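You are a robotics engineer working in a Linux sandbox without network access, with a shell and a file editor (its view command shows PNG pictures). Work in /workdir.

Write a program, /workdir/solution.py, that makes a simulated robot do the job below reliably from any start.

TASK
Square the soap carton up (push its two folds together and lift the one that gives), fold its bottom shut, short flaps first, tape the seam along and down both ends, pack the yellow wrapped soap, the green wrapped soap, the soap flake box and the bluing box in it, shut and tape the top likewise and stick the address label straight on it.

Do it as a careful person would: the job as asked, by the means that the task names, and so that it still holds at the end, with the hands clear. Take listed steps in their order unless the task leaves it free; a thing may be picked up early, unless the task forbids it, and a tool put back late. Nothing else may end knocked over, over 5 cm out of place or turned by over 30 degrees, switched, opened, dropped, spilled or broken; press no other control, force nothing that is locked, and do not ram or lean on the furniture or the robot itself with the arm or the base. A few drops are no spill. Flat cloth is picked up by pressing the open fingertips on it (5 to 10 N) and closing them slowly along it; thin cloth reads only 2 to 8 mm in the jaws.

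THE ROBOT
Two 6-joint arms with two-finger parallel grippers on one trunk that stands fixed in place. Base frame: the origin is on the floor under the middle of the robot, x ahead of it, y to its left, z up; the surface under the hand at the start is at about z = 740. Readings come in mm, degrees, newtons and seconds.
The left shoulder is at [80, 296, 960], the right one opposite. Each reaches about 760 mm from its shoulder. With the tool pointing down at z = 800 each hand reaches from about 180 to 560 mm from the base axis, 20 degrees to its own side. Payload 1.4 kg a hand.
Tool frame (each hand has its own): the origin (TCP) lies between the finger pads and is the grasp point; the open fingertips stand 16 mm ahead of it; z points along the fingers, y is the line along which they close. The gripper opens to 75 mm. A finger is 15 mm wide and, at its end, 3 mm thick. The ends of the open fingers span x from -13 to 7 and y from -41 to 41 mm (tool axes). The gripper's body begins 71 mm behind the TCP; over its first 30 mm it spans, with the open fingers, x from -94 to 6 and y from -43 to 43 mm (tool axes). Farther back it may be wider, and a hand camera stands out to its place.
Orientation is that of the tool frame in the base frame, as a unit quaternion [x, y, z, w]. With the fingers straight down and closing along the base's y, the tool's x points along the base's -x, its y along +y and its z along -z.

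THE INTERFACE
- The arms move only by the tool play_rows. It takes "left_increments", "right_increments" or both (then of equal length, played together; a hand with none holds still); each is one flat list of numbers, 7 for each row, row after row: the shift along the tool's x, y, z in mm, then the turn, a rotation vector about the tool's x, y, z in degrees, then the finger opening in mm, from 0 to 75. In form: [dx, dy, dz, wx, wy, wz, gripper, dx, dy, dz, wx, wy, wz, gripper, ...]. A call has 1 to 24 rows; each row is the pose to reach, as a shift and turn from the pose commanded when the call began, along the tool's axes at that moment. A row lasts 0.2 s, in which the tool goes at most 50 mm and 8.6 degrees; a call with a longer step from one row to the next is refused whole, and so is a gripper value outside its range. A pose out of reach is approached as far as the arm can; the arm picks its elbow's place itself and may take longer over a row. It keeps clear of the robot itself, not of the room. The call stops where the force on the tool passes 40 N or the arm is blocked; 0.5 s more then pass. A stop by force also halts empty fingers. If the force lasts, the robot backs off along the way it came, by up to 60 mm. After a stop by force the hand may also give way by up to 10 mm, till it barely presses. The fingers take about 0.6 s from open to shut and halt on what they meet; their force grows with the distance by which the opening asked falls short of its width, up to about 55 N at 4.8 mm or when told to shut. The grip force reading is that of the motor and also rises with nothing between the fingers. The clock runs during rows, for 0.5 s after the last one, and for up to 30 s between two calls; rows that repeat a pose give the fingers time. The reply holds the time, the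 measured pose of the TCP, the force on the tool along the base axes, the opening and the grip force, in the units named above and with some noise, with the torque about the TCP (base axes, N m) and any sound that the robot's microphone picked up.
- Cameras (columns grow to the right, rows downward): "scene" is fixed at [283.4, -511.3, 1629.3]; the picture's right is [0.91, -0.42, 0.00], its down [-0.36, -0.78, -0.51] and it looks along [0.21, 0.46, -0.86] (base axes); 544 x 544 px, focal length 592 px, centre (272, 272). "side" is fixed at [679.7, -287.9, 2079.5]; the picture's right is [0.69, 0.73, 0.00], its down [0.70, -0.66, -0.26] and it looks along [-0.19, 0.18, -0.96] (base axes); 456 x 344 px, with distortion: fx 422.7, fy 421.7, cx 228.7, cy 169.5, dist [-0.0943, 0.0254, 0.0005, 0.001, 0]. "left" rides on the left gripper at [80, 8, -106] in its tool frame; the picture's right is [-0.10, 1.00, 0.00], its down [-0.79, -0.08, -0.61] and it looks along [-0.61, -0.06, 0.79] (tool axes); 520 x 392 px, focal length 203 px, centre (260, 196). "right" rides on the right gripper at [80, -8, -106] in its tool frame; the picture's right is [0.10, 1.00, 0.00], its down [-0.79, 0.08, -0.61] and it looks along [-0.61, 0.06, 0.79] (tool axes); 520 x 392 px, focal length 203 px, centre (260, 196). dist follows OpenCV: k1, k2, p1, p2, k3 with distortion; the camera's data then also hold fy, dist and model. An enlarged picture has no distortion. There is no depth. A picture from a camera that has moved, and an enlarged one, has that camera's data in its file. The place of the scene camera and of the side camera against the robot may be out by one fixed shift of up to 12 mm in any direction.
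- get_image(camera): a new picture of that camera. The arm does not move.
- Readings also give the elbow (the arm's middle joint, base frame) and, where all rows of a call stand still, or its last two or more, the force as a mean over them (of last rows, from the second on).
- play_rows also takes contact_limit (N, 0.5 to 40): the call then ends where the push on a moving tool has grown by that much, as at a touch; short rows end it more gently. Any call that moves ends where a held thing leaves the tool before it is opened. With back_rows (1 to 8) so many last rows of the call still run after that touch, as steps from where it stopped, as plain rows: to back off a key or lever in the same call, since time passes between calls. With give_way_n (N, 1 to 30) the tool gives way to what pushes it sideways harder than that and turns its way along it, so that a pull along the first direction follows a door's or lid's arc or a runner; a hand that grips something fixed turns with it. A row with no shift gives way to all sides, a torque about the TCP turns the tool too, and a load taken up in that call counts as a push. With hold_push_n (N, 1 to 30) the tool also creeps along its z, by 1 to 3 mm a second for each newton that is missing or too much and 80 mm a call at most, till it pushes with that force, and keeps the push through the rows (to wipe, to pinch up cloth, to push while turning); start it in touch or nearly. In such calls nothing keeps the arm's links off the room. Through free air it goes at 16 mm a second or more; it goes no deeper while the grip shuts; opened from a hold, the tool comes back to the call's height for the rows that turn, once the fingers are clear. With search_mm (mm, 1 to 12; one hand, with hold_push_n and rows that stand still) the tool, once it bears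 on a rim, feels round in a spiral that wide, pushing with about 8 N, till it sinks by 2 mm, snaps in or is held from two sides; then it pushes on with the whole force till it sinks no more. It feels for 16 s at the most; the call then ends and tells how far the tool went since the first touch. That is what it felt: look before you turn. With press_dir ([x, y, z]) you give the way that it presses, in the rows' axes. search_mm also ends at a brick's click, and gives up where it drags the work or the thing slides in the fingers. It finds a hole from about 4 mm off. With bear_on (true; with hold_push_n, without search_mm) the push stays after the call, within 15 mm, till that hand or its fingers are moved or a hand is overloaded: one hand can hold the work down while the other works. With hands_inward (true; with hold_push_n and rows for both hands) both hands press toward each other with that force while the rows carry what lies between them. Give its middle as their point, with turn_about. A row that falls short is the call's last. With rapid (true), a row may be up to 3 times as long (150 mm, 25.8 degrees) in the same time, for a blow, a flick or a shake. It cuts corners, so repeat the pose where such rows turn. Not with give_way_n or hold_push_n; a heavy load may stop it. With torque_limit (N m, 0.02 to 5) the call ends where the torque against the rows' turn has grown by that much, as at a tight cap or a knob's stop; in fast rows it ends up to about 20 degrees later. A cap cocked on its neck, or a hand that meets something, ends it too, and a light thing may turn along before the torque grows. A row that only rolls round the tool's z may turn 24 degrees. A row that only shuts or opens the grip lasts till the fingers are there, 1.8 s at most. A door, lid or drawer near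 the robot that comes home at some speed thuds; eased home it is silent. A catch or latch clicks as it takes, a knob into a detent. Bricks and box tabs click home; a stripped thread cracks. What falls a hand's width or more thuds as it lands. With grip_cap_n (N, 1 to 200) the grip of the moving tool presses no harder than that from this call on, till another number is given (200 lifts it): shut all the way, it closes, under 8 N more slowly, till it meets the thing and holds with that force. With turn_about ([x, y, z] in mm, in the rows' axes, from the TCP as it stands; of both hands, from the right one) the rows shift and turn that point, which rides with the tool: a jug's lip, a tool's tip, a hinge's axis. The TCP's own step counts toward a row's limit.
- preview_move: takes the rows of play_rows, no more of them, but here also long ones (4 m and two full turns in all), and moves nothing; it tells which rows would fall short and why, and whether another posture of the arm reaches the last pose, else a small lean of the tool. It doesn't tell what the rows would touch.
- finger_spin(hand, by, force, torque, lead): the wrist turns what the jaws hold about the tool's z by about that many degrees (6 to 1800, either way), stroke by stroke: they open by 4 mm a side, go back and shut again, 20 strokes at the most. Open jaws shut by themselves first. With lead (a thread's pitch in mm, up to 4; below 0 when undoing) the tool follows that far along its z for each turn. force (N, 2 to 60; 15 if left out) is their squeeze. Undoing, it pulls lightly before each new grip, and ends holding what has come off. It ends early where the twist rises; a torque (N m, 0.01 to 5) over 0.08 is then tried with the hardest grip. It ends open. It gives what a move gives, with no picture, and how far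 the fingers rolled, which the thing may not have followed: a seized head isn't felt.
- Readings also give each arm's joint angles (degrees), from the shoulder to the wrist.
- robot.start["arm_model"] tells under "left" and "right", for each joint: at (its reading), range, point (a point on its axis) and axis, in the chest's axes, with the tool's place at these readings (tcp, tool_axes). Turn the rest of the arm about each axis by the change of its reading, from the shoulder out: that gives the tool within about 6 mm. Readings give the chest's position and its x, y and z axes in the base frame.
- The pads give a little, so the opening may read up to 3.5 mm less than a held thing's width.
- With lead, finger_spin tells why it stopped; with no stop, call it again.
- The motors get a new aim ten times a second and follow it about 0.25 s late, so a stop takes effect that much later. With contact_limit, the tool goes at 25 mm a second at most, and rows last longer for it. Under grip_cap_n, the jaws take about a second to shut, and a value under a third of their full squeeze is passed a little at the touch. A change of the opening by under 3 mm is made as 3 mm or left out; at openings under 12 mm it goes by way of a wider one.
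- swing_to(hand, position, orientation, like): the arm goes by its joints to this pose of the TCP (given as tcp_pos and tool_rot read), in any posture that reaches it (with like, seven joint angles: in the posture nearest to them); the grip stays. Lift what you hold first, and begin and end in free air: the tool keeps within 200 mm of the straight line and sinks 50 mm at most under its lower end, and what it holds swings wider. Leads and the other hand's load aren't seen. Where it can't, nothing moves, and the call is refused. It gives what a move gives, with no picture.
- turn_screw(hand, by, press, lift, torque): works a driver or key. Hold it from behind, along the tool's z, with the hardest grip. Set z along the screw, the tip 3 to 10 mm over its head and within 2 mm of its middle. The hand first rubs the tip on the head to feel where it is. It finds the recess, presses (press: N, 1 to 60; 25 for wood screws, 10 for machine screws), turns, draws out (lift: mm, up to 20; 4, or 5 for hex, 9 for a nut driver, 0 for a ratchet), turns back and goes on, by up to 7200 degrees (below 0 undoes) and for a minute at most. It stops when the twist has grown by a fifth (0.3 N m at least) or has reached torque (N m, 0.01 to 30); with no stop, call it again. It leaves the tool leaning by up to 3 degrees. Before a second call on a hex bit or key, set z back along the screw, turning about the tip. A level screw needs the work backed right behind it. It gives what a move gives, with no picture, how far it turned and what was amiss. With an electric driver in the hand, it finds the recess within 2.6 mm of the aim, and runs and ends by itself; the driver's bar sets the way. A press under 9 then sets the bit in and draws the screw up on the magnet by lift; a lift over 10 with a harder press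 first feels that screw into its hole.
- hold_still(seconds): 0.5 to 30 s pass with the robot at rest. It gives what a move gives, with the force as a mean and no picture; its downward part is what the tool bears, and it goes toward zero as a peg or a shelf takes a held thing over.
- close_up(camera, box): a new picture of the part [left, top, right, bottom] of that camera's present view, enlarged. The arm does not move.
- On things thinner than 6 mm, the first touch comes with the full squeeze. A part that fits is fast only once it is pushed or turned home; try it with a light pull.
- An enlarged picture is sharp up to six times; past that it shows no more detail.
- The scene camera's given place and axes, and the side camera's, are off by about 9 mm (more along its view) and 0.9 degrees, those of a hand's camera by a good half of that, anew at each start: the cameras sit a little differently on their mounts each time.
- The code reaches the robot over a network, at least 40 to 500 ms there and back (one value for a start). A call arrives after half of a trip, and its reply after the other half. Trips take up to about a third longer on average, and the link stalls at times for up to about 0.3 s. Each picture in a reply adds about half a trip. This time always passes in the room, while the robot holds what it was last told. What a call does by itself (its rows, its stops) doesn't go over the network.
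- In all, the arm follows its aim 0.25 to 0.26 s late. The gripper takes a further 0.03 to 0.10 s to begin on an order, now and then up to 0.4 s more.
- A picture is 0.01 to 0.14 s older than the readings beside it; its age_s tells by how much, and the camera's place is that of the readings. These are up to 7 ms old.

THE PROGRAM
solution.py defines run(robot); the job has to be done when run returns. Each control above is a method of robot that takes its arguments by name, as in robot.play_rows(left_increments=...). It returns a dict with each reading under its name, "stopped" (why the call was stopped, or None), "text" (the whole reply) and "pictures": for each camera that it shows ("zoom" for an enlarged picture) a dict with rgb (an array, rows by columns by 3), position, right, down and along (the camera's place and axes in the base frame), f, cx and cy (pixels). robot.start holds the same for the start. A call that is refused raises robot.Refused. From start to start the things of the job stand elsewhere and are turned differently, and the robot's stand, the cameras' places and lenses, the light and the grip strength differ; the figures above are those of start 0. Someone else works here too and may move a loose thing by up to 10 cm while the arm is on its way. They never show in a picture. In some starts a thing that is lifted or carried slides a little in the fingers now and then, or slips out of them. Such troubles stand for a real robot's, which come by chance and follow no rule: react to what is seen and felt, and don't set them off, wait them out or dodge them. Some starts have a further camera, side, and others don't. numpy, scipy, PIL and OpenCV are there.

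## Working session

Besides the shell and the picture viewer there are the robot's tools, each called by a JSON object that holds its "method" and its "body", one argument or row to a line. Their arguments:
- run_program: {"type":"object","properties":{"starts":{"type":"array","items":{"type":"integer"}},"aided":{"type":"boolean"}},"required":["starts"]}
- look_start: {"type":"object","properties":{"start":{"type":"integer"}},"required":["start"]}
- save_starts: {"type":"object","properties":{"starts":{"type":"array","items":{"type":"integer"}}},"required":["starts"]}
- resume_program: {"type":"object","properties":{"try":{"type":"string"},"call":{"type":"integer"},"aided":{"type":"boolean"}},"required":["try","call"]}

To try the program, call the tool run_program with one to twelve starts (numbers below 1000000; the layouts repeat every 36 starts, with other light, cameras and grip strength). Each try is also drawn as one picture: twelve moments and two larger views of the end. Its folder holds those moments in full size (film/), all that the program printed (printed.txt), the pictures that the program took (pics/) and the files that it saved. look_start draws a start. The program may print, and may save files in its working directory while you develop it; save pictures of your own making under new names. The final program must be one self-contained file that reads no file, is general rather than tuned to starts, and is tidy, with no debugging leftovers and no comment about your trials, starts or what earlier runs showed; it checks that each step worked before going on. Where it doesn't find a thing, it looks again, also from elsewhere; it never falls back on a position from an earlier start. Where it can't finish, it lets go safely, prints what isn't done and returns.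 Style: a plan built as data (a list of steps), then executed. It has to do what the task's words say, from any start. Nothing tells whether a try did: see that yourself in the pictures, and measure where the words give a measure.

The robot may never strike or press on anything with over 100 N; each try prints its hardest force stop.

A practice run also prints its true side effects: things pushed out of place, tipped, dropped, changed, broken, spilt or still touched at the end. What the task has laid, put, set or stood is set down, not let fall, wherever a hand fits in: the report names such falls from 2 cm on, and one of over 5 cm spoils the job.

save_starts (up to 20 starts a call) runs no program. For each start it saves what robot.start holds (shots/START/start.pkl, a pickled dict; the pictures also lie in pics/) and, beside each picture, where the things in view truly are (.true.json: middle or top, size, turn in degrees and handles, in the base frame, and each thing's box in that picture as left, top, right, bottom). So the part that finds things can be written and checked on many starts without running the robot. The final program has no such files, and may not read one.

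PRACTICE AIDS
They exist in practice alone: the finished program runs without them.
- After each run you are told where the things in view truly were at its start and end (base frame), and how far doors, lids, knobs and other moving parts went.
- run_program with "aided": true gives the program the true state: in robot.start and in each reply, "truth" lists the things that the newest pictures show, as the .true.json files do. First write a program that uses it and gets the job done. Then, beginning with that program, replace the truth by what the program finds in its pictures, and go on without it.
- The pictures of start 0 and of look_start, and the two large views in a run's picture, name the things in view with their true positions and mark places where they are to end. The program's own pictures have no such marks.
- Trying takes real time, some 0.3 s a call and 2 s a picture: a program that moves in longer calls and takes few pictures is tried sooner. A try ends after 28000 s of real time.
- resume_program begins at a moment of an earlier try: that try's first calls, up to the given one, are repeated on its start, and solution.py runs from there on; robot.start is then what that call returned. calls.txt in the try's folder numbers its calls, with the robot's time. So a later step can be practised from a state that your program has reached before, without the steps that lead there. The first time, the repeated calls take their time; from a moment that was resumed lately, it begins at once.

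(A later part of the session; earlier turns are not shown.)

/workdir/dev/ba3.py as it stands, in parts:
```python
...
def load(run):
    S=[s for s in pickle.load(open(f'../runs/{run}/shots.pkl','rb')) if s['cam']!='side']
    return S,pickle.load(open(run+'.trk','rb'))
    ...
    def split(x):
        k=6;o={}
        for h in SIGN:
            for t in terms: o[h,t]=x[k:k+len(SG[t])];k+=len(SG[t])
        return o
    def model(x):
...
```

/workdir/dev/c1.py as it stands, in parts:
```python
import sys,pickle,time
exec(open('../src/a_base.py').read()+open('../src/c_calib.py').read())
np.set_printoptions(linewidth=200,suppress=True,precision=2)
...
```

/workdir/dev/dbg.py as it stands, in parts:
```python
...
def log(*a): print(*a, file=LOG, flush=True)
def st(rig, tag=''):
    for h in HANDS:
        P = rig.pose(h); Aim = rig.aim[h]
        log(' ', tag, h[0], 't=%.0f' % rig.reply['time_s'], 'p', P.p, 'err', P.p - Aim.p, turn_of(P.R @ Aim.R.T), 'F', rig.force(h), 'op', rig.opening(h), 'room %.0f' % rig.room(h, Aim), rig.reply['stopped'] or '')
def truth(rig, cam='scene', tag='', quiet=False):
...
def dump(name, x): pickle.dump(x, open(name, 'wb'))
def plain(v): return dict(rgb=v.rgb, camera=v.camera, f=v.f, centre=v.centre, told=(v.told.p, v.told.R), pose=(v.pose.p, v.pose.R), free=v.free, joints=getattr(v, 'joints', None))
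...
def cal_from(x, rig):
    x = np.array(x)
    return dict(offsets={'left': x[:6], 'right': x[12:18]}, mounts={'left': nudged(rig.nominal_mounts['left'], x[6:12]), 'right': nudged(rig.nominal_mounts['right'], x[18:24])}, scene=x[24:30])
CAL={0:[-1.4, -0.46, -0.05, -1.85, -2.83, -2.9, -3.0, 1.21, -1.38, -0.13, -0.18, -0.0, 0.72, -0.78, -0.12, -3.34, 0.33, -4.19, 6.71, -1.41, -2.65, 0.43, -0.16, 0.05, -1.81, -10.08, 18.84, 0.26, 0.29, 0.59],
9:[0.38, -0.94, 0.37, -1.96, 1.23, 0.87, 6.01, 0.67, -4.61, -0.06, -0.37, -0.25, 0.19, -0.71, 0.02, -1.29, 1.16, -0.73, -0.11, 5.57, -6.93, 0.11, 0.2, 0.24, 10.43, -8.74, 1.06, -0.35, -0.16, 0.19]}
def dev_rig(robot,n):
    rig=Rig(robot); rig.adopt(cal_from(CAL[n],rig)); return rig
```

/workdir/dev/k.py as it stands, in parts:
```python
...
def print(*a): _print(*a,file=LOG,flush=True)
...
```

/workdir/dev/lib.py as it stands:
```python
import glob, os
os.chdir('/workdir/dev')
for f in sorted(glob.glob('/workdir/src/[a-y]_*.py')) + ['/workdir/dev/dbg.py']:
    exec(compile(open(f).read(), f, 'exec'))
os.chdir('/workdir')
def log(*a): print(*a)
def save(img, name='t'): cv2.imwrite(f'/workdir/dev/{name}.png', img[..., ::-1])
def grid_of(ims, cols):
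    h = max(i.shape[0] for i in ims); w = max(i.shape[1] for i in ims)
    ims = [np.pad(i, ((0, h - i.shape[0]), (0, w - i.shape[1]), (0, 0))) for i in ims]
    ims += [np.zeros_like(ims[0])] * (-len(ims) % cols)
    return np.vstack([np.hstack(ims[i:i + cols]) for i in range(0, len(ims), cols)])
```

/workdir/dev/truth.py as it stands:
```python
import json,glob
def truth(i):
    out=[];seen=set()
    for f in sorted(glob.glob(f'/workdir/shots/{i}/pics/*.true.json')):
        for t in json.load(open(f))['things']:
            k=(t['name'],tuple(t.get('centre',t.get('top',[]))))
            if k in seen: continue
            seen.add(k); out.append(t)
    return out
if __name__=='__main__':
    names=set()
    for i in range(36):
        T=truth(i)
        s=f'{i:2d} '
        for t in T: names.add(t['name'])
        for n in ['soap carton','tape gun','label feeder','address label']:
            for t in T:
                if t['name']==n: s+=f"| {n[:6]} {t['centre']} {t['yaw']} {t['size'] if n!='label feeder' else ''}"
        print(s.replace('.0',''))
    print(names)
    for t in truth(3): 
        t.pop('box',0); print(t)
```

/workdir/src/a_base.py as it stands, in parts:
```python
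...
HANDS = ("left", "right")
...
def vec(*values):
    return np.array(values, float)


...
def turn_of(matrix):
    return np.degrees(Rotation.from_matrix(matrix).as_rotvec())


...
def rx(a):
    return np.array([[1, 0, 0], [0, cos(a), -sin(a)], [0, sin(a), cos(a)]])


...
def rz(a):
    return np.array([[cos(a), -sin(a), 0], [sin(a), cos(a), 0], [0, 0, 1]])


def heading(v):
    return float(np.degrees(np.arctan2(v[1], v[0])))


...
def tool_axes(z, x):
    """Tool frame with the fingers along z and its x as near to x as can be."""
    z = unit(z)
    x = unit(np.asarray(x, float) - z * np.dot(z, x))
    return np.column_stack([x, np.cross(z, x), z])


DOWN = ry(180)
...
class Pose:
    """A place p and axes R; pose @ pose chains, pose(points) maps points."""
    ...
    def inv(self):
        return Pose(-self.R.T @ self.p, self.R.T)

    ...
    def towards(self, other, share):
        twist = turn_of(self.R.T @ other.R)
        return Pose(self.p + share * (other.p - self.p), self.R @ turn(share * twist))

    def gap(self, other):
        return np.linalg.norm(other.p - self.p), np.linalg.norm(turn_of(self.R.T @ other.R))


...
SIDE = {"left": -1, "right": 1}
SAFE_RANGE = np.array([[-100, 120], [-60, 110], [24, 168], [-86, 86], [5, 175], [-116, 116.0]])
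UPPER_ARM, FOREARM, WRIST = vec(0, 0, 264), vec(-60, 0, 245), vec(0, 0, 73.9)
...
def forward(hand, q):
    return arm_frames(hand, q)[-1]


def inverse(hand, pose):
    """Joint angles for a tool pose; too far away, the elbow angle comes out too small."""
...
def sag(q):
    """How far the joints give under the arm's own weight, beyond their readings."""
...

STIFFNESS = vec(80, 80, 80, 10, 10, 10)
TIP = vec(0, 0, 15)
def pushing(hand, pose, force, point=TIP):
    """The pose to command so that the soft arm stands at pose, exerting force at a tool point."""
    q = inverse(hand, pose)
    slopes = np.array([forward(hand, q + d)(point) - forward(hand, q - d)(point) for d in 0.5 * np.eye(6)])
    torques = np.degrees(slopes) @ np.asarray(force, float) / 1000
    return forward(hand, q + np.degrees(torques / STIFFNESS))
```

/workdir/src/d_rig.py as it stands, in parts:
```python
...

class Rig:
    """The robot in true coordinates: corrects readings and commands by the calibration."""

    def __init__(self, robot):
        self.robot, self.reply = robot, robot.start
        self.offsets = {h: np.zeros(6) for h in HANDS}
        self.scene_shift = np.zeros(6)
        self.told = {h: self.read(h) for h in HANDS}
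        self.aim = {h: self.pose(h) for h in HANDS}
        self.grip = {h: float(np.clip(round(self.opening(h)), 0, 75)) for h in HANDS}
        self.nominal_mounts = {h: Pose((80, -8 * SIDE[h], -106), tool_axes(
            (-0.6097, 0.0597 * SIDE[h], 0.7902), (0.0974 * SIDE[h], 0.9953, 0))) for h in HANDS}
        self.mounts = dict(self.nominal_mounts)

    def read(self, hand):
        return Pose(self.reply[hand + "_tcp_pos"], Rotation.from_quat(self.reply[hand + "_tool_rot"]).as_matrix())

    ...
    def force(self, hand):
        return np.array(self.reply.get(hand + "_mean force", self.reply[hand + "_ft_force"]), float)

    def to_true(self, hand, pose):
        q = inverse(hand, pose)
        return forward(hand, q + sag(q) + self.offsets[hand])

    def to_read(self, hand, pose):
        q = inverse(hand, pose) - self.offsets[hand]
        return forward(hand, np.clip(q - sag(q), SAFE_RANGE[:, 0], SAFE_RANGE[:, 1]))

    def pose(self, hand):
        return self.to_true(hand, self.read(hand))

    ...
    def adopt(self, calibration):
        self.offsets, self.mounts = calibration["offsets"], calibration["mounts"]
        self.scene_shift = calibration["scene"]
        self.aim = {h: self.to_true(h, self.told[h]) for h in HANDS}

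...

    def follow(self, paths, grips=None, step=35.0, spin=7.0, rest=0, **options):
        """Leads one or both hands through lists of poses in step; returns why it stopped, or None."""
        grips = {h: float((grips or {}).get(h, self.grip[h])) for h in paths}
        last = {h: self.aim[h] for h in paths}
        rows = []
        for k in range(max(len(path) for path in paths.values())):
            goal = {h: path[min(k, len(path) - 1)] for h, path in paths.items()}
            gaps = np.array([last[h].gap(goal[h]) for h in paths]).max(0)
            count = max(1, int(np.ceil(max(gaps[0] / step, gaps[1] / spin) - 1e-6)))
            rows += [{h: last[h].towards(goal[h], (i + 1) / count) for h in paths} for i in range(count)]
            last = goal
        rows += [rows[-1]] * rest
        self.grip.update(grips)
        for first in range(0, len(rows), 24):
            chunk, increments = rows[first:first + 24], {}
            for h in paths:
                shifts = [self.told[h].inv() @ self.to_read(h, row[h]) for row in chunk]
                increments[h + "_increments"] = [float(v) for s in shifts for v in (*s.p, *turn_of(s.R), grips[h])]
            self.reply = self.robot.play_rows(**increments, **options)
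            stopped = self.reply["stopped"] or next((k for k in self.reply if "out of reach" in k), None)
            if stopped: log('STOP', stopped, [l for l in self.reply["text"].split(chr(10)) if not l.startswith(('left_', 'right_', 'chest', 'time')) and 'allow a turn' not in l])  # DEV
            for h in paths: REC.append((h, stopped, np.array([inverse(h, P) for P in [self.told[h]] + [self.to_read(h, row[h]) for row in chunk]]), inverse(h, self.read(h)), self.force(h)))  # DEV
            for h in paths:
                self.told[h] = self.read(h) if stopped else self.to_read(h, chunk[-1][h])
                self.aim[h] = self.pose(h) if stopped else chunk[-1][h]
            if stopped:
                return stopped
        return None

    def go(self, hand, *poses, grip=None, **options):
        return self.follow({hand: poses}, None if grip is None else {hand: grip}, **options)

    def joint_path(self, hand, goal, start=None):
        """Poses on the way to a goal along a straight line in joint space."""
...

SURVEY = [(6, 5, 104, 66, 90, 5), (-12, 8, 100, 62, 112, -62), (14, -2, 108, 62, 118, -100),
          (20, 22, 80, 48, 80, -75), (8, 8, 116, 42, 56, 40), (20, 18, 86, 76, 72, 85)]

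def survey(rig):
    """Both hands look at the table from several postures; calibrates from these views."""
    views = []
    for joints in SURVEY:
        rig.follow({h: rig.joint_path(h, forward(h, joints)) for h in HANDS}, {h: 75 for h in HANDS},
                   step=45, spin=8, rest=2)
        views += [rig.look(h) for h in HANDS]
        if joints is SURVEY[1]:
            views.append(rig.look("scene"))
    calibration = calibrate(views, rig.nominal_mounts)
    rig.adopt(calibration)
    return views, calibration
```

```bash
cd /workdir && python3 - <<'EOF'
import re
s=open('src/d_rig.py').read()
a=s.index('    def follow(self'); b=s.index('    def go(self')
new='''    def command(self, hand, pose):
        """The pose to ask for, with the joints led on by as much as their friction holds them back."""
        q = inverse(hand, pose) - self.offsets[hand]
        self.lead[hand] = np.clip(self.lead[hand] + 2.5 * (q - self.led[hand]), -FRICTION, FRICTION)
        self.led[hand] = q
        return forward(hand, np.clip(q - sag(q) + self.lead[hand], SAFE_RANGE[:, 0], SAFE_RANGE[:, 1]))

    def follow(self, paths, grips=None, step=35.0, spin=7.0, rest=0, **options):
        """Leads one or both hands through lists of poses in step; returns why it stopped, or None."""
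        grips = {h: float((grips or {}).get(h, self.grip[h])) for h in paths}
        goals = [{h: path[min(k, len(path) - 1)] for h, path in paths.items()}
                 for k in range(max(len(path) for path in paths.values()))]
        goals = in_steps(self.aim, goals, step, spin)
        rows = in_steps(self.told, [{h: self.command(h, goal[h]) for h in paths} for goal in goals], 49.5, 8.5)
        rows += [rows[-1]] * rest
        self.grip.update(grips)
        for first in range(0, len(rows), 24):
            chunk, increments = rows[first:first + 24], {}
            for h in paths:
                shifts = [self.told[h].inv() @ row[h] for row in chunk]
                increments[h + "_increments"] = [float(v) for s in shifts for v in (*s.p, *turn_of(s.R), grips[h])]
            self.reply = self.robot.play_rows(**increments, **options)
            stopped = self.reply["stopped"] or next((k for k in self.reply if "out of reach" in k), None)
            if stopped: log('STOP', [l for l in self.reply["text"].split(chr(10)) if not l.startswith(('left_', 'right_', 'chest', 'time')) and 'allow a turn' not in l])  # DEV
            for h in paths:
                self.told[h] = self.read(h) if stopped else chunk[-1][h]
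                self.aim[h] = self.pose(h) if stopped else goals[-1][h]
            if stopped:
                return stopped
        return None

'''
s=s[:a]+new+s[b:]
s=s.replace('''class Rig:''','''def in_steps(start, goals, step, spin):
    """Rows of poses, by hand, through the goals, no more than step mm and spin degrees apart."""
    rows = []
    for goal in goals:
        far, turned = np.max([start[h].gap(goal[h]) for h in goal], axis=0)
        count = max(1, int(np.ceil(max(far / step, turned / spin) - 1e-6)))
        rows += [{h: start[h].towards(goal[h], (i + 1) / count) for h in goal} for i in range(count)]
        start = goal
    return rows


class Rig:''')
s=s.replace('''        self.grip = {h: float''','''        self.lead = {h: np.zeros(6) for h in HANDS}
        self.led = {h: inverse(h, self.aim[h]) for h in HANDS}
        self.grip = {h: float''')
a=s.index('    def to_read('); b=s.index('    def pose(self')
s=s[:a]+s[b:]
s=s.replace("self.aim = {h: self.to_true(h, self.told[h]) for h in HANDS}","self.aim = {h: forward(h, self.led[h] + self.offsets[h]) for h in HANDS}")
open('src/d_rig.py','w').write(s)
s=open('src/a_base.py').read()
s=s.replace("STIFFNESS =","FRICTION = vec(0.22, 0.52, 0.55, 0.38, 0.45, 0.42)\nSTIFFNESS =").replace("[24, 168]","[32, 168]")
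open('src/a_base.py','w').write(s)
s=open('dev/dbg.py').read()
s=s[:s.index('def dev_rig')]+'''def start_key(robot): return '%d_%d_%d' % tuple(np.round(10 * np.array(robot.start['pictures']['scene']['position']))) + '_%d' % round(10*robot.start['pictures']['scene']['f'])
def dev_rig(robot, n=None):
    import os
    rig = Rig(robot)
    if n is not None: rig.adopt(cal_from(CAL[n], rig)); return rig
    f = '/workdir/dev/cal/%s.pkl' % start_key(robot)
    if os.path.exists(f): rig.adopt(cal_from(pickle.load(open(f, 'rb')), rig)); return rig
    views, cal = survey(rig); log('calibrated', cal['good'], cal['x'][:30]); dump(f, cal['x'][:30]); dump('survey.pkl', [plain(v) for v in views])
    return rig
def things(reply):
    T = reply.get('truth') or []
    if isinstance(T, dict): T = T.get('things', T)
    D = {}
    for t in T: D.setdefault(t['name'].replace('soap carton ', ''), t)
    return D
def wall_angle(D):
    a = [t['now'] if 'back' not in k else 180 - t['now'] for k, t in D.items() if k.endswith('wall')]
    return a[0] if a else None
'''
open('dev/dbg.py','w').write(s)
EOF
mkdir -p dev/cal; cat dev/tile.py; python3 dev/truth.py | cut -c1-200 | head -37; python3 - <<'EOF'
exec(open('/workdir/dev/lib.py').read())
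for j in SURVEY:
    for h in HANDS:
        P=forward(h,j); m=Pose((80, -8 * SIDE[h], -106), tool_axes((-0.6097, 0.0597 * SIDE[h], 0.7902), (0.0974 * SIDE[h], 0.9953, 0))); Cm=P@m
        d=Cm.R[:,2]; print(h,j,P.p,Cm.p,'looks at',Cm.p+d*(740-Cm.p[2])/d[2])
EOF
```

```text
import cv2,glob,numpy as np,sys
def tile(files,cols=3,size=544,out='/workdir/dev/t.png'):
    ims=[]
    for x in files:
        im=cv2.imread(x) if isinstance(x,str) else x
        h,w=im.shape[:2]; s=size/max(h,w)
        im=cv2.resize(im,None,fx=s,fy=s,interpolation=cv2.INTER_AREA if s<1 else cv2.INTER_CUBIC)
        if isinstance(x,str): cv2.putText(im,x.split('/')[-1][:-4],(3,16),0,0.5,(0,255,255),1)
        ims.append(im)
    H=max(i.shape[0] for i in ims); W=max(i.shape[1] for i in ims)
    ims=[np.pad(i,((0,H-i.shape[0]),(0,W-i.shape[1]),(0,0))) for i in ims]
    while len(ims)%cols: ims.append(np.zeros_like(ims[0]))
    cv2.imwrite(out,np.vstack([np.hstack(ims[r:r+cols]) for r in range(0,len(ims),cols)]))
if __name__=='__main__':
    cols=int(sys.argv[1]); size=int(sys.argv[2]); tile(sys.argv[3:],cols,size)
 0 | soap c [400, -65, 742] -90 [240, 101, 4]| label  [571, 195, 777] -90 | addres [545, 195, 815] -90 [76, 114, 0]
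 1 | soap c [448, -150, 742] -84 [240, 101, 4]| label  [655, 71, 777] -95 | addres [630, 73, 815] -95 [76, 114, 0]
 2 | addres [633, 57, 815] -89 [76, 114, 0]
 3 | soap c [426, -214, 742] -92 [240, 101, 4]| addres [589, 108, 815] -104 [76, 114, 0]
 4 | soap c [467, -282, 742] -104 [240, 101, 4]| addres [560, 103, 815] -59 [76, 114, 0]
 5 | soap c [398, -97, 742] -80 [240, 101, 4]| addres [655, 236, 815] -86 [76, 114, 0]
 6 | soap c [493, -252, 742] -102 [240, 101, 4]| label  [621, -5, 777] -90 | addres [595, -5, 815] -90 [76, 114, 0]
 7 | soap c [367, -94, 742] -91 [240, 101, 4]| addres [635, 187, 815] -94 [76, 114, 0]
 8 | soap c [520, -156, 742] -88 [240, 101, 4]| addres [665, 124, 815] -72 [76, 114, 0]
 9 | soap c [456, -147, 742] -94 [240, 101, 4]| addres [605, 70, 815] -85 [76, 114, 0]
10 | addres [616, 109, 815] -69 [76, 114, 0]
11 | soap c [400, -192, 742] -83 [240, 101, 4]| addres [663, -14, 815] -78 [76, 114, 0]
12 | soap c [498, -208, 742] -104 [240, 101, 4]| addres [594, 69, 815] -105 [76, 114, 0]
13 | soap c [451, -162, 742] -96 [240, 101, 4]| addres [702, 75, 815] -68 [76, 114, 0]
14 | soap c [516, -165, 742] -93 [240, 101, 4]| addres [695, 95, 815] -90 [76, 114, 0]
15 | soap c [542, -156, 742] -90 [240, 101, 4]| addres [595, 145, 815] -90 [76, 114, 0]
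16 | soap c [436, -172, 742] -69 [240, 101, 4]| label  [622, 57, 777] -91 | addres [596, 58, 815] -91 [76, 114, 0]
17 | soap c [439, -228, 742] -90 [240, 101, 4]| addres [616, -19, 815] -107 [76, 114, 0]
18 | label  [679, 80, 777] -96 | addres [653, 83, 815] -96 [76, 114, 0]
19 | label  [706, -56, 777] -110 | addres [681, -48, 815] -110 [76, 114, 0]
20 | label  [671, 95, 777] -90 | addres [645, 95, 815] -90 [76, 114, 0]
21 | soap c [541, -117, 742] -95 [240, 101, 4]| label  [603, 162, 777] -98 | addres [577, 165, 815] -98 [76, 114, 0]
22 | addres [666, 145, 815] -91 [76, 114, 0]
23 | addres [664, -23, 815] -90 [76, 114, 0]
24 | soap c [429, -124, 742] -71 [240, 101, 4]| addres [667, 89, 815] -65 [76, 114, 0]
25 | soap c [473, -199, 742] -78 [240, 101, 4]| addres [700, 101, 815] -97 [76, 114, 0]
26 | soap c [495, -249, 742] -81 [240, 101, 4]| label  [601, 111, 777] -80 | addres [576, 106, 815] -80 [76, 114, 0]
27 | soap c [450, -165, 742] -90 [240, 101, 4]| addres [595, 95, 815] -90 [76, 114, 0]
28 | soap c [385, -211, 742] -108 [240, 101, 4]| addres [588, 57, 815] -109 [76, 114, 0]
29 | addres [566, 1, 815] -73 [76, 114, 0]
30 | soap c [474, -255, 742] -78 [240, 101, 4]| label  [590, -47, 777] -87 | addres [564, -49, 815] -87 [76, 114, 0]
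31 | soap c [483, -200, 742] -97 [240, 101, 4]| label  [656, 60, 777] -83 | addres [630, 57, 815] -83 [76, 114, 0]
32 | soap c [374, -242, 742] -82 [240, 101, 4]| label  [651, 32, 777] -100 | addres [626, 37, 815] -100 [76, 114, 0]
33 | addres [504, 123, 815] -73 [76, 114, 0]
34 | soap c [537, -190, 742] -100 [240, 101, 4]| addres [657, 82, 815] -109 [76, 114, 0]
35 | soap c [433, -142, 742] -95 [240, 101, 4]| addres [677, 132, 815] -85 [76, 114, 0]
{'wrapped soap', 'soap carton left bottom flap', 'soap carton right top flap', 'label feeder', 'soap carton back wall', 'soap carton left top flap', 'soap carton right wall', 'soap carton left wall', 
left (6, 5, 104, 66, 90, 5) [329.6 267.8 956.8] [ 240.9  278.1 1055.3] looks at [530.8 244.9 740. ]
right (6, 5, 104, 66, 90, 5) [ 329.6 -267.8  956.8] [ 240.9 -278.1 1055.3] looks at [ 530.8 -244.9  740. ]
left (-12, 8, 100, 62, 112, -62) [357.5 463.8 988.8] [ 300.6  481.6 1107.8] looks at [479.6 422.9 740. ]
right (-12, 8, 100, 62, 112, -62) [ 357.5 -463.8  988.8] [ 300.6 -481.6 1107.8] looks at [ 479.6 -422.9  740. ]
left (14, -2, 108, 62, 118, -100) [ 390.9  337.4 1019.5] [ 389.8  356.8 1151.1] looks at [391.5 292.1 740. ]
right (14, -2, 108, 62, 118, -100) [ 390.9 -337.4 1019.5] [ 389.8 -356.8 1151.1] looks at [ 391.5 -292.1  740. ]
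left (20, 22, 80, 48, 80, -75) [519.  146.7 994.5] [ 498.9  256.8 1066.5] looks at [ 589.1 -253.5  740. ]
right (20, 22, 80, 48, 80, -75) [ 519.  -146.7  994.5] [ 498.9 -256.8 1066.5] looks at [589.1 253.5 740. ]
left (8, 8, 116, 42, 56, 40) [348.9 141.8 935.8] [ 261.   176.  1029.6] looks at [536.6  72.7 740. ]
right (8, 8, 116, 42, 56, 40) [ 348.9 -141.8  935.8] [ 261.  -176.  1029.6] looks at [536.6 -72.7 740. ]
left (20, 18, 86, 76, 72, 85) [357.   92.8 991.4] [ 328.5   58.1 1116.6] looks at [416.1 166.6 740. ]
right (20, 18, 86, 76, 72, 85) [357.  -92.8 991.4] [ 328.5  -58.1 1116.6] looks at [ 416.1 -166.6  740. ]
```

```bash
cd /workdir && python3 - <<'EOF'
s=open('src/d_rig.py').read()
a=s.index('SURVEY = '); b=s.index('def survey')
s=s[:a]+'''SURVEY = {"left": [(12, 5, 104, 66, 90, 10), (12, 8, 100, 62, 112, -55), (40, -2, 108, 62, 116, -80),
                   (20, 22, 80, 48, 80, -75), (8, 8, 116, 42, 56, 40), (20, 18, 86, 76, 72, 85)],
          "right": [(6, 5, 104, 66, 90, 5), (-12, 8, 100, 62, 112, -62), (14, -2, 108, 62, 118, -100),
                    (20, 22, 80, 48, 80, -75), (8, 8, 116, 42, 56, 40), (20, 18, 86, 76, 72, 85)]}


'''+s[b:]
s=s.replace('''    for joints in SURVEY:
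        rig.follow({h: rig.joint_path(h, forward(h, joints)) for h in HANDS}''','''    for k in range(6):
        rig.follow({h: rig.joint_path(h, forward(h, SURVEY[h][k])) for h in HANDS}''').replace("if joints is SURVEY[1]:","if k == 1:")
open('src/d_rig.py','w').write(s)
EOF
cat >> dev/dbg.py <<'EOF'
def true_carton(rig, cams=('right', 'scene', 'left'), tag=''):
    """frame of the front wall (x = tube axis toward top flaps, y toward left fold), on the table"""
    for cam in cams:
        D = truth(rig, cam, quiet=True)
        if 'soap carton' in D:
            c = D['soap carton']; a = wall_angle(D)
            log('  CARTON', tag, c['centre'], c['yaw'], c['tilt'], 'walls', a, {''.join(w[0] for w in k.split()): t['now'] for k, t in sorted(D.items()) if 'flap' in k and abs(t['now']) > 1})
            return Pose((*c['centre'][:2], 740), rz(c['yaw'] + 90)), a, D
    log('  CARTON not seen', tag, wall_angle(D)); return None, wall_angle(D), D
EOF
cat > dev/e12.py <<'EOF'
def run(robot):
    rig=dev_rig(robot)
    rig.follow({h:rig.joint_path(h,Pose((400,-SIDE[h]*200,950),DOWN)) for h in HANDS},{'left':0,'right':0})
    C,a,D=true_carton(rig)
    def at(v,z,lean,point): 
        R=C.R@rx(lean)@DOWN
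        return Pose(C((0,v,z))-R@point,R)
    PR=vec(0,7,5)   # point on the face of the closed fingers
    L=lambda v,z,lean,F=(0,0,0): pushing('left',at(v,z,lean,TIP),C.R@vec(*F))
    R=lambda v,z,lean,F=(0,0,0): pushing('right',at(v,z,lean,TIP),C.R@vec(*F))
    ll,rl,h=-32,0,22
    rig.follow({'left':rig.joint_path('left',L(140,120,ll))+[L(140,8,ll)],'right':rig.joint_path('right',R(-315,120,rl))+[R(-315,8,rl)]}); st(rig,'down')
    rig.follow({'left':[L(130,2,ll),L(122,0,ll,(0,-4,-8))],'right':[R(-305,0,rl,(0,0,-2)),R(-297,0,rl,(0,5,-1))]},step=8); st(rig,'in')
    rig.follow({'left':[L(122,0,ll,(0,-6,-12))],'right':[R(-297,0,rl,(0,8,0)),R(-297,h,rl,(0,8,2-8*h/410))]},step=8); true_carton(rig,tag='lifted')
    for F in range(10,31,2):
        stop=rig.follow({'left':[L(122,0,ll,(0,-F*.7,-12))],'right':[R(-297,h,rl,(0,F,1-F*h/410))]},step=8,spin=3,rest=1)
        a,b=rig.pose('right')(TIP),rig.pose('left')(TIP); log(F,C.inv()(a),C.inv()(b),'gap %.1f'%np.linalg.norm(a-b),rig.force('right'),rig.force('left'),turn_of(C.R.T@rig.pose('right').R@DOWN))
        if stop or true_carton(rig)[1]>4: break
EOF
./mk dev/e12.py
```

```text
14:53:33
```

{"method": "run_program", "body": {
  "starts": [0,9],
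  "aided": true
}}

```text
start 0: the program ran to its end; ended at 63 s after 35 calls; force stops 0; side effects: soap carton is still touched; soap carton back is still touched; picture: runs/022_start0/film.png
truly, at the start (base frame, mm): soap carton middle [400.0, -65.0, 742.0], turned -90.0 degrees; wrapped soap middle [345.0, 318.0, 759.0], turned -5.0 degrees; soap carton inside top [355.0, -65.0, 828.0], turned -90.0 degrees; wrapped soap middle [252.0, 228.0, 759.0], turned -19.0 degrees; soap flake box middle [425.0, 140.0, 759.0], turned 0.0 degrees; bluing box middle [449.0, 272.0, 756.0], turned -96.0 degrees; address label middle [545.0, 195.0, 815.0], turned -90.0 degrees; soap carton left bottom flap middle [310.0, -30.0, 749.0], turned to 0.0 degrees (shut 90.0, open 0.0); soap carton front bottom flap middle [306.0, -65.0, 742.0], turned to 0.0 degrees (shut 90.0, open 0.0); soap carton left wall middle [400.0, -30.0, 749.0], turned to 2.0 degrees (shut 90.0, open 0.0); soap carton left top flap middle [490.0, -30.0, 749.0], turned to 0.0 degrees (shut 90.0, open 0.0); soap carton back bottom flap middle [306.0, -235.0, 752.0], turned to 0.0 degrees (shut 90.0, open 0.0); soap carton front top flap middle [494.0, -65.0, 742.0], turned to 0.0 degrees (shut 90.0, open 0.0); soap carton back wall middle [400.0, -235.0, 752.0], turned to 178.0 degrees (shut 90.0, open 0.0); soap carton right bottom flap middle [310.0, -270.0, 745.0], turned to -0.0 degrees (shut 90.0, open 0.0); label feeder middle [571.0, 195.0, 777.0], turned -90.0 degrees
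truly, at the end (base frame, mm): soap carton middle [400.0, -55.0, 742.0], turned -91.0 degrees; wrapped soap middle [345.0, 318.0, 759.0], turned -5.0 degrees; soap carton inside top [355.0, -54.0, 828.0], turned -91.0 degrees; wrapped soap middle [252.0, 228.0, 759.0], turned -19.0 degrees; soap flake box middle [425.0, 140.0, 759.0], turned 0.0 degrees; bluing box middle [449.0, 272.0, 756.0], turned -96.0 degrees; address label middle [545.0, 195.0, 815.0], turned -90.0 degrees; soap carton right wall middle [396.0, -260.0, 754.0], turned to 7.9 degrees (shut 90.0, open 0.0); soap carton left wall middle [400.0, -19.0, 757.0], turned to 7.9 degrees (shut 90.0, open 0.0); soap carton right bottom flap middle [306.0, -258.0, 753.0], turned to -0.0 degrees (shut 90.0, open 0.0); soap carton left bottom flap middle [311.0, -17.0, 757.0], turned to 0.0 degrees (shut 90.0, open 0.0); soap carton back wall middle [396.0, -223.0, 769.0], turned to 172.1 degrees (shut 90.0, open 0.0); soap carton left top flap middle [490.0, -21.0, 757.0], turned to 0.0 degrees (shut 90.0, open 0.0); red tape gun middle [409.0, -486.0, 769.0], turned 10.0 degrees; soap carton back bottom flap middle [303.0, -221.0, 769.0], turned to 0.0 degrees (shut 90.0, open 0.0); soap carton front bottom flap middle [306.0, -53.0, 742.0], turned to 0.0 degrees (shut 90.0, open 0.0)
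truly, parts that move: soap carton left bottom flap turns from 90 (shut) to 0 (open) degrees: 0 at the start, 0 to 0 on the way, 0 at the end; soap carton front bottom flap turns from 90 (shut) to 0 (open) degrees: 0 at the start, 0 to 0 on the way, 0 at the end; soap carton left wall turns from 90 (shut) to 0 (open) degrees: 2 at the start, 2 to 7.9 on the way, 7.9 at the end; soap carton left top flap turns from 90 (shut) to 0 (open) degrees: 0 at the start, 0 to 0 on the way, 0 at the end; soap carton back bottom flap turns from 90 (shut) to 0 (open) degrees: 0 at the start, 0 to 0 on the way, 0 at the end; soap carton front top flap turns from 90 (shut) to 0 (open) degrees: 0 at the start, 0 to 0 on the way, 0 at the end; soap carton back wall turns from 90 (shut) to 0 (open) degrees: 178 at the start, 172.1 to 178 on the way, 172.1 at the end; soap carton right bottom flap turns from 90 (shut) to 0 (open) degrees: -0 at the start, -0 to -0 on the way, -0 at the end

start 9: the program ran to its end; ended at 55 s after 30 calls; force stops 1, the hardest at 40 N; side effects: parcel label is still touched; picture: runs/022_start9/film.png
truly, at the start (base frame, mm): soap carton middle [456.0, -147.0, 742.0], turned -94.0 degrees; wrapped soap middle [289.0, 44.0, 759.0], turned 93.0 degrees; soap carton inside top [411.0, -144.0, 828.0], turned -94.0 degrees; wrapped soap middle [386.0, 210.0, 759.0], turned -83.0 degrees; soap flake box middle [418.0, 79.0, 759.0], turned -52.0 degrees; bluing box middle [492.0, 260.0, 756.0], turned -152.0 degrees; address label middle [605.0, 70.0, 815.0], turned -85.0 degrees; soap carton front bottom flap middle [362.0, -141.0, 742.0], turned to 0.0 degrees (shut 90.0, open 0.0); soap carton left bottom flap middle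 [368.0, -106.0, 749.0], turned to 0.0 degrees (shut 90.0, open 0.0); soap carton left wall middle [458.0, -112.0, 749.0], turned to 2.0 degrees (shut 90.0, open 0.0); soap carton back bottom flap middle [351.0, -310.0, 752.0], turned to 0.0 degrees (shut 90.0, open 0.0); soap carton back wall middle [445.0, -316.0, 752.0], turned to 178.0 degrees (shut 90.0, open 0.0); soap carton left top flap middle [548.0, -117.0, 749.0], turned to 0.0 degrees (shut 90.0, open 0.0); soap carton front top flap middle [549.0, -153.0, 742.0], turned to 0.0 degrees (shut 90.0, open 0.0); soap carton back top flap middle [539.0, -322.0, 752.0], turned to 0.0 degrees (shut 90.0, open 0.0); soap carton right top flap middle [532.0, -357.0, 745.0], turned to -0.0 degrees (shut 90.0, open 0.0)
truly, at the end (base frame, mm): soap carton middle [461.0, -106.0, 742.0], turned -96.0 degrees; wrapped soap middle [289.0, 44.0, 759.0], turned 93.0 degrees; soap carton inside top [417.0, -101.0, 828.0], turned -96.0 degrees; wrapped soap middle [386.0, 210.0, 759.0], turned -83.0 degrees; soap flake box middle [418.0, 79.0, 759.0], turned -52.0 degrees; bluing box middle [492.0, 260.0, 756.0], turned -152.0 degrees; address label middle [605.0, 70.0, 815.0], turned -85.0 degrees; soap carton left wall middle [465.0, -71.0, 749.0], turned to 2.0 degrees (shut 90.0, open 0.0); soap carton back wall middle [443.0, -275.0, 752.0], turned to 178.0 degrees (shut 90.0, open 0.0); soap carton right bottom flap middle [350.0, -300.0, 745.0], turned to -0.0 degrees (shut 90.0, open 0.0); soap carton left bottom flap middle [375.0, -61.0, 749.0], turned to 0.0 degrees (shut 90.0, open 0.0); soap carton left top flap middle [554.0, -80.0, 749.0], turned to 0.0 degrees (shut 90.0, open 0.0); soap carton right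 top flap middle [529.0, -319.0, 745.0], turned to -0.0 degrees (shut 90.0, open 0.0); soap carton back bottom flap middle [350.0, -265.0, 752.0], turned to 0.0 degrees (shut 90.0, open 0.0); soap carton front bottom flap middle [368.0, -96.0, 742.0], turned to 0.0 degrees (shut 90.0, open 0.0); soap carton front top flap middle [554.0, -115.0, 742.0], turned to 0.0 degrees (shut 90.0, open 0.0)
truly, parts that move: soap carton front bottom flap turns from 90 (shut) to 0 (open) degrees: 0 at the start, 0 to 0 on the way, 0 at the end; soap carton left bottom flap turns from 90 (shut) to 0 (open) degrees: 0 at the start, 0 to 0 on the way, 0 at the end; soap carton left wall turns from 90 (shut) to 0 (open) degrees: 2 at the start, 2 to 2 on the way, 2 at the end; soap carton back bottom flap turns from 90 (shut) to 0 (open) degrees: 0 at the start, 0 to 0 on the way, 0 at the end; soap carton back wall turns from 90 (shut) to 0 (open) degrees: 178 at the start, 178 to 178 on the way, 178 at the end; soap carton left top flap turns from 90 (shut) to 0 (open) degrees: 0 at the start, 0 to 0 on the way, 0 at the end; soap carton front top flap turns from 90 (shut) to 0 (open) degrees: 0 at the start, 0 to 0 on the way, 0 at the end; soap carton back top flap turns from 90 (shut) to 0 (open) degrees: 0 at the start, 0 to 0 on the way, 0 at the end
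```

```bash
cd /workdir && ./last 0 0 0 0 0 2>/dev/null | head -50; ./last 0 0 0 0 9 2>/dev/null | head -40
```

```text
14:55:47
runs/022_start0
calibrated {'left': 1479, 'right': 1403, 'scene': 216} [ -1.3  -0.2  -0.4  -1.7  -3.   -2.9  -3.7   1.4  -1.   -0.1  -0.1  -0.    0.6  -0.5  -0.5  -3.    0.3  -4.2   6.9  -1.3  -3.    0.5  -0.2   0.   -2.2 -10.5  18.3   
  CARTON  [400.0, -65.0, 742.0] -90.0 0 walls 2.0 {}
  down l t=50 p [398.   82.2 762.1] err [-2.  -0.8  1.3] [0.1 0.3 0. ] F [-1.7  1.   2.3] op 0.0 room 58 
  down r t=50 p [ 399.5 -382.4  765. ] err [-0.5 -2.4  2. ] [-0.5  0.1 -0.1] F [ 0.2 -0.4  0.9] op 0.0 room 45 
  in l t=52 p [398.7  71.9 753.9] err [ 7.   6.4 19.2] [-0.8  0.1  1.2] F [-3.6  7.8 11.6] op 0.0 room 60 
  in r t=52 p [ 398.5 -356.3  756.2] err [  2.7 -18.5   3.2] [-3.7 -0.6 -0.2] F [ 3.7 -5.5  2.5] op 0.0 room 46 
  CARTON lifted [401.0, -55.0, 748.0] -91.0 3 walls 2.0 {}
10 [  -4.8 -279.3   21.9] [ -1.9 128.8   1. ] gap 408.7 [ 2.1 -7.8 -0.4] [-0.4  9.8 16.3] [ 3.7  1.4 -0.1]
  CARTON  [401.0, -55.0, 748.0] -91.0 3 walls 2.0 {}
12 [  -6.6 -278.9   21.2] [ -2.  128.3   1.3] gap 407.7 [  1.8 -10.3   0.6] [-1.6 11.2 14.5] [ 3.9  1.6 -0.1]
  CARTON  [400.0, -55.0, 747.0] -91.0 3 walls 2.0 {}
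14 [  -8.  -278.7   19.7] [ -1.9 127.9   1.6] gap 407.1 [  0.8 -12.3   0.4] [-0.7 13.5 14. ] [ 3.9  1.7 -0.1]
  CARTON  [400.0, -55.0, 747.0] -91.0 3 walls 2.0 {}
16 [  -8.7 -277.9   18.7] [ -1.8 127.7   1.9] gap 406.0 [  2.5 -12.8   0.9] [-1.1 12.4 14. ] [ 4.   1.6 -0.1]
  CARTON  [400.0, -55.0, 742.0] -91.0 0 walls 7.9 {}
14:55:47
runs/022_start9
calibrated {'left': 1191, 'right': 1297, 'scene': 128} [ 0.5 -0.6 -0.2 -1.8  1.5  0.8  5.2  0.6 -4.1  0.  -0.3 -0.3  0.  -0.6 -0.1 -1.5  1.1 -0.8 -0.4  5.6 -6.5  0.1  0.2  0.2 12.5 -9.8  4.9 -0.4 -0.3  0.1]
  CARTON  [456.0, -147.0, 742.0] -94.0 0 walls 2.0 {}
  down l t=45 p [465.9  -0.4 783.6] err [-0.4 -1.  22.9] [-0.5 -0.2 -0.1] F [-6.1  4.7  7.9] op 0.0 room 32 
  down r t=45 p [ 434.  -462.3  765. ] err [-0.1 -1.1  2. ] [-0.6  0.   0.3] F [-0.9 -0.2  1.8] op 0.0 room 37 
  in l t=48 p [470.5  -7.4 780.7] err [19.1  9.8 56.5] [-0.4 -1.5  2.8] F [-11.7  10.8  19.6] op 0.0 room 30 
  in r t=48 p [ 435.  -433.2  756.9] err [  3.1 -17.6   5.3] [-3.7 -0.9  0.1] F [ 1.5 -4.2  2.7] op 0.0 room 37 
  CARTON lifted [461.0, -106.0, 742.0] -96.0 0 walls 2.0 {}
10 [ -11.  -241.1   22.1] [  4.9 132.5  25.7] gap 374.0 [ 2.1 -0.9 -0.4] [-8.  12.4 24.5] [11.1  2.9 -0.4]
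  CARTON  [461.0, -106.0, 742.0] -96.0 0 walls 2.0 {}
12 [ -16.4 -229.2   21.4] [  5.6 130.1  26.2] gap 360.0 [-1.1  0.5  0.6] [-13.   14.3  22. ] [13.3  3.9 -0.6]
  CARTON  [461.0, -106.0, 742.0] -96.0 0 walls 2.0 {}
STOP ['stops so far: 1, the hardest at 40 N', 'stopped in row 3 (left hand): the force on the tool passed its limit at 40 N (the readings are from after the stop); the commanded pose is now the measured one']
14 [ -17.2 -219.3   23. ] [ 11.1 112.9  23.3] gap 333.4 [ 1.9 -0.5  0.1] [ 5.5 -2.2  0.8] [15.1  4.3 -0.8]
```

```bash
cd /workdir
cat > dev/map.py <<'EOF'
exec(open('/workdir/dev/lib.py').read())
import sys; sys.path.insert(0,'dev')
from truth import truth as TR
ims=[]
def px(p): return (int((480-p[1])*.33),int((900-p[0])*.33))
for i in range(36):
    im=np.full((250,390,3),255,np.uint8); T=TR(i)
    for x in range(200,900,100): cv2.line(im,px((x,480)),px((x,-700)),(225,225,225))
    for y in range(-600,500,100): cv2.line(im,px((150,y)),px((900,y)),(225,225,225) if y else (150,150,150))
    def rect(c,s,yaw,col,t=1):
        P=Pose((*c[:2],0),rz(yaw)); pts=P([[a*s[0]/2,b*s[1]/2,0] for a,b in ((1,1),(1,-1),(-1,-1),(-1,1))]); cv2.polylines(im,[np.array([px(p) for p in pts])],True,col,t)
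    D={t['name']:t for t in T}
    C=None
    if 'soap carton' in D: c=D['soap carton']; C=Pose((*c['centre'][:2],0),rz(c['yaw']+90))
    else:
        for k,v in (('soap carton left wall',35),('soap carton back wall',-170),('soap carton right wall',-205)):
            if k in D: t=D[k]; R=rz(heading(-np.array(t['axis']))); C=Pose((*t['centre'][:2],0),R)@Pose((0,-v,0))
    if C: rect(C((0,-85,0)),(274,410),heading(C.R[:,0]),(160,100,0),2); rect(C.p,(101,240),heading(C.R[:,0]),(160,100,0))
    for t in T:
        n=t['name']
        if n=='address label':
            L=Pose((*t['centre'][:2],0),rz(t['yaw'])); rect(t['centre'],t['size'],t['yaw'],(0,0,255)); rect(L((0,25.5,0)),(120,118),t['yaw'],(0,0,0),2)
        elif 'carton' not in n and 'size' in t and n!='label feeder': rect(t['centre'],t['size'],t['yaw'],(255,0,0) if 'gun' in n else (0,150,0))
    cv2.putText(im,str(i),(3,16),0,.5,(0,0,0)); cv2.rectangle(im,(0,0),(389,249),(0,0,0)); ims.append(im)
save(grid_of(ims,5))
EOF
python3 dev/map.py
```

```text
(no output)
```

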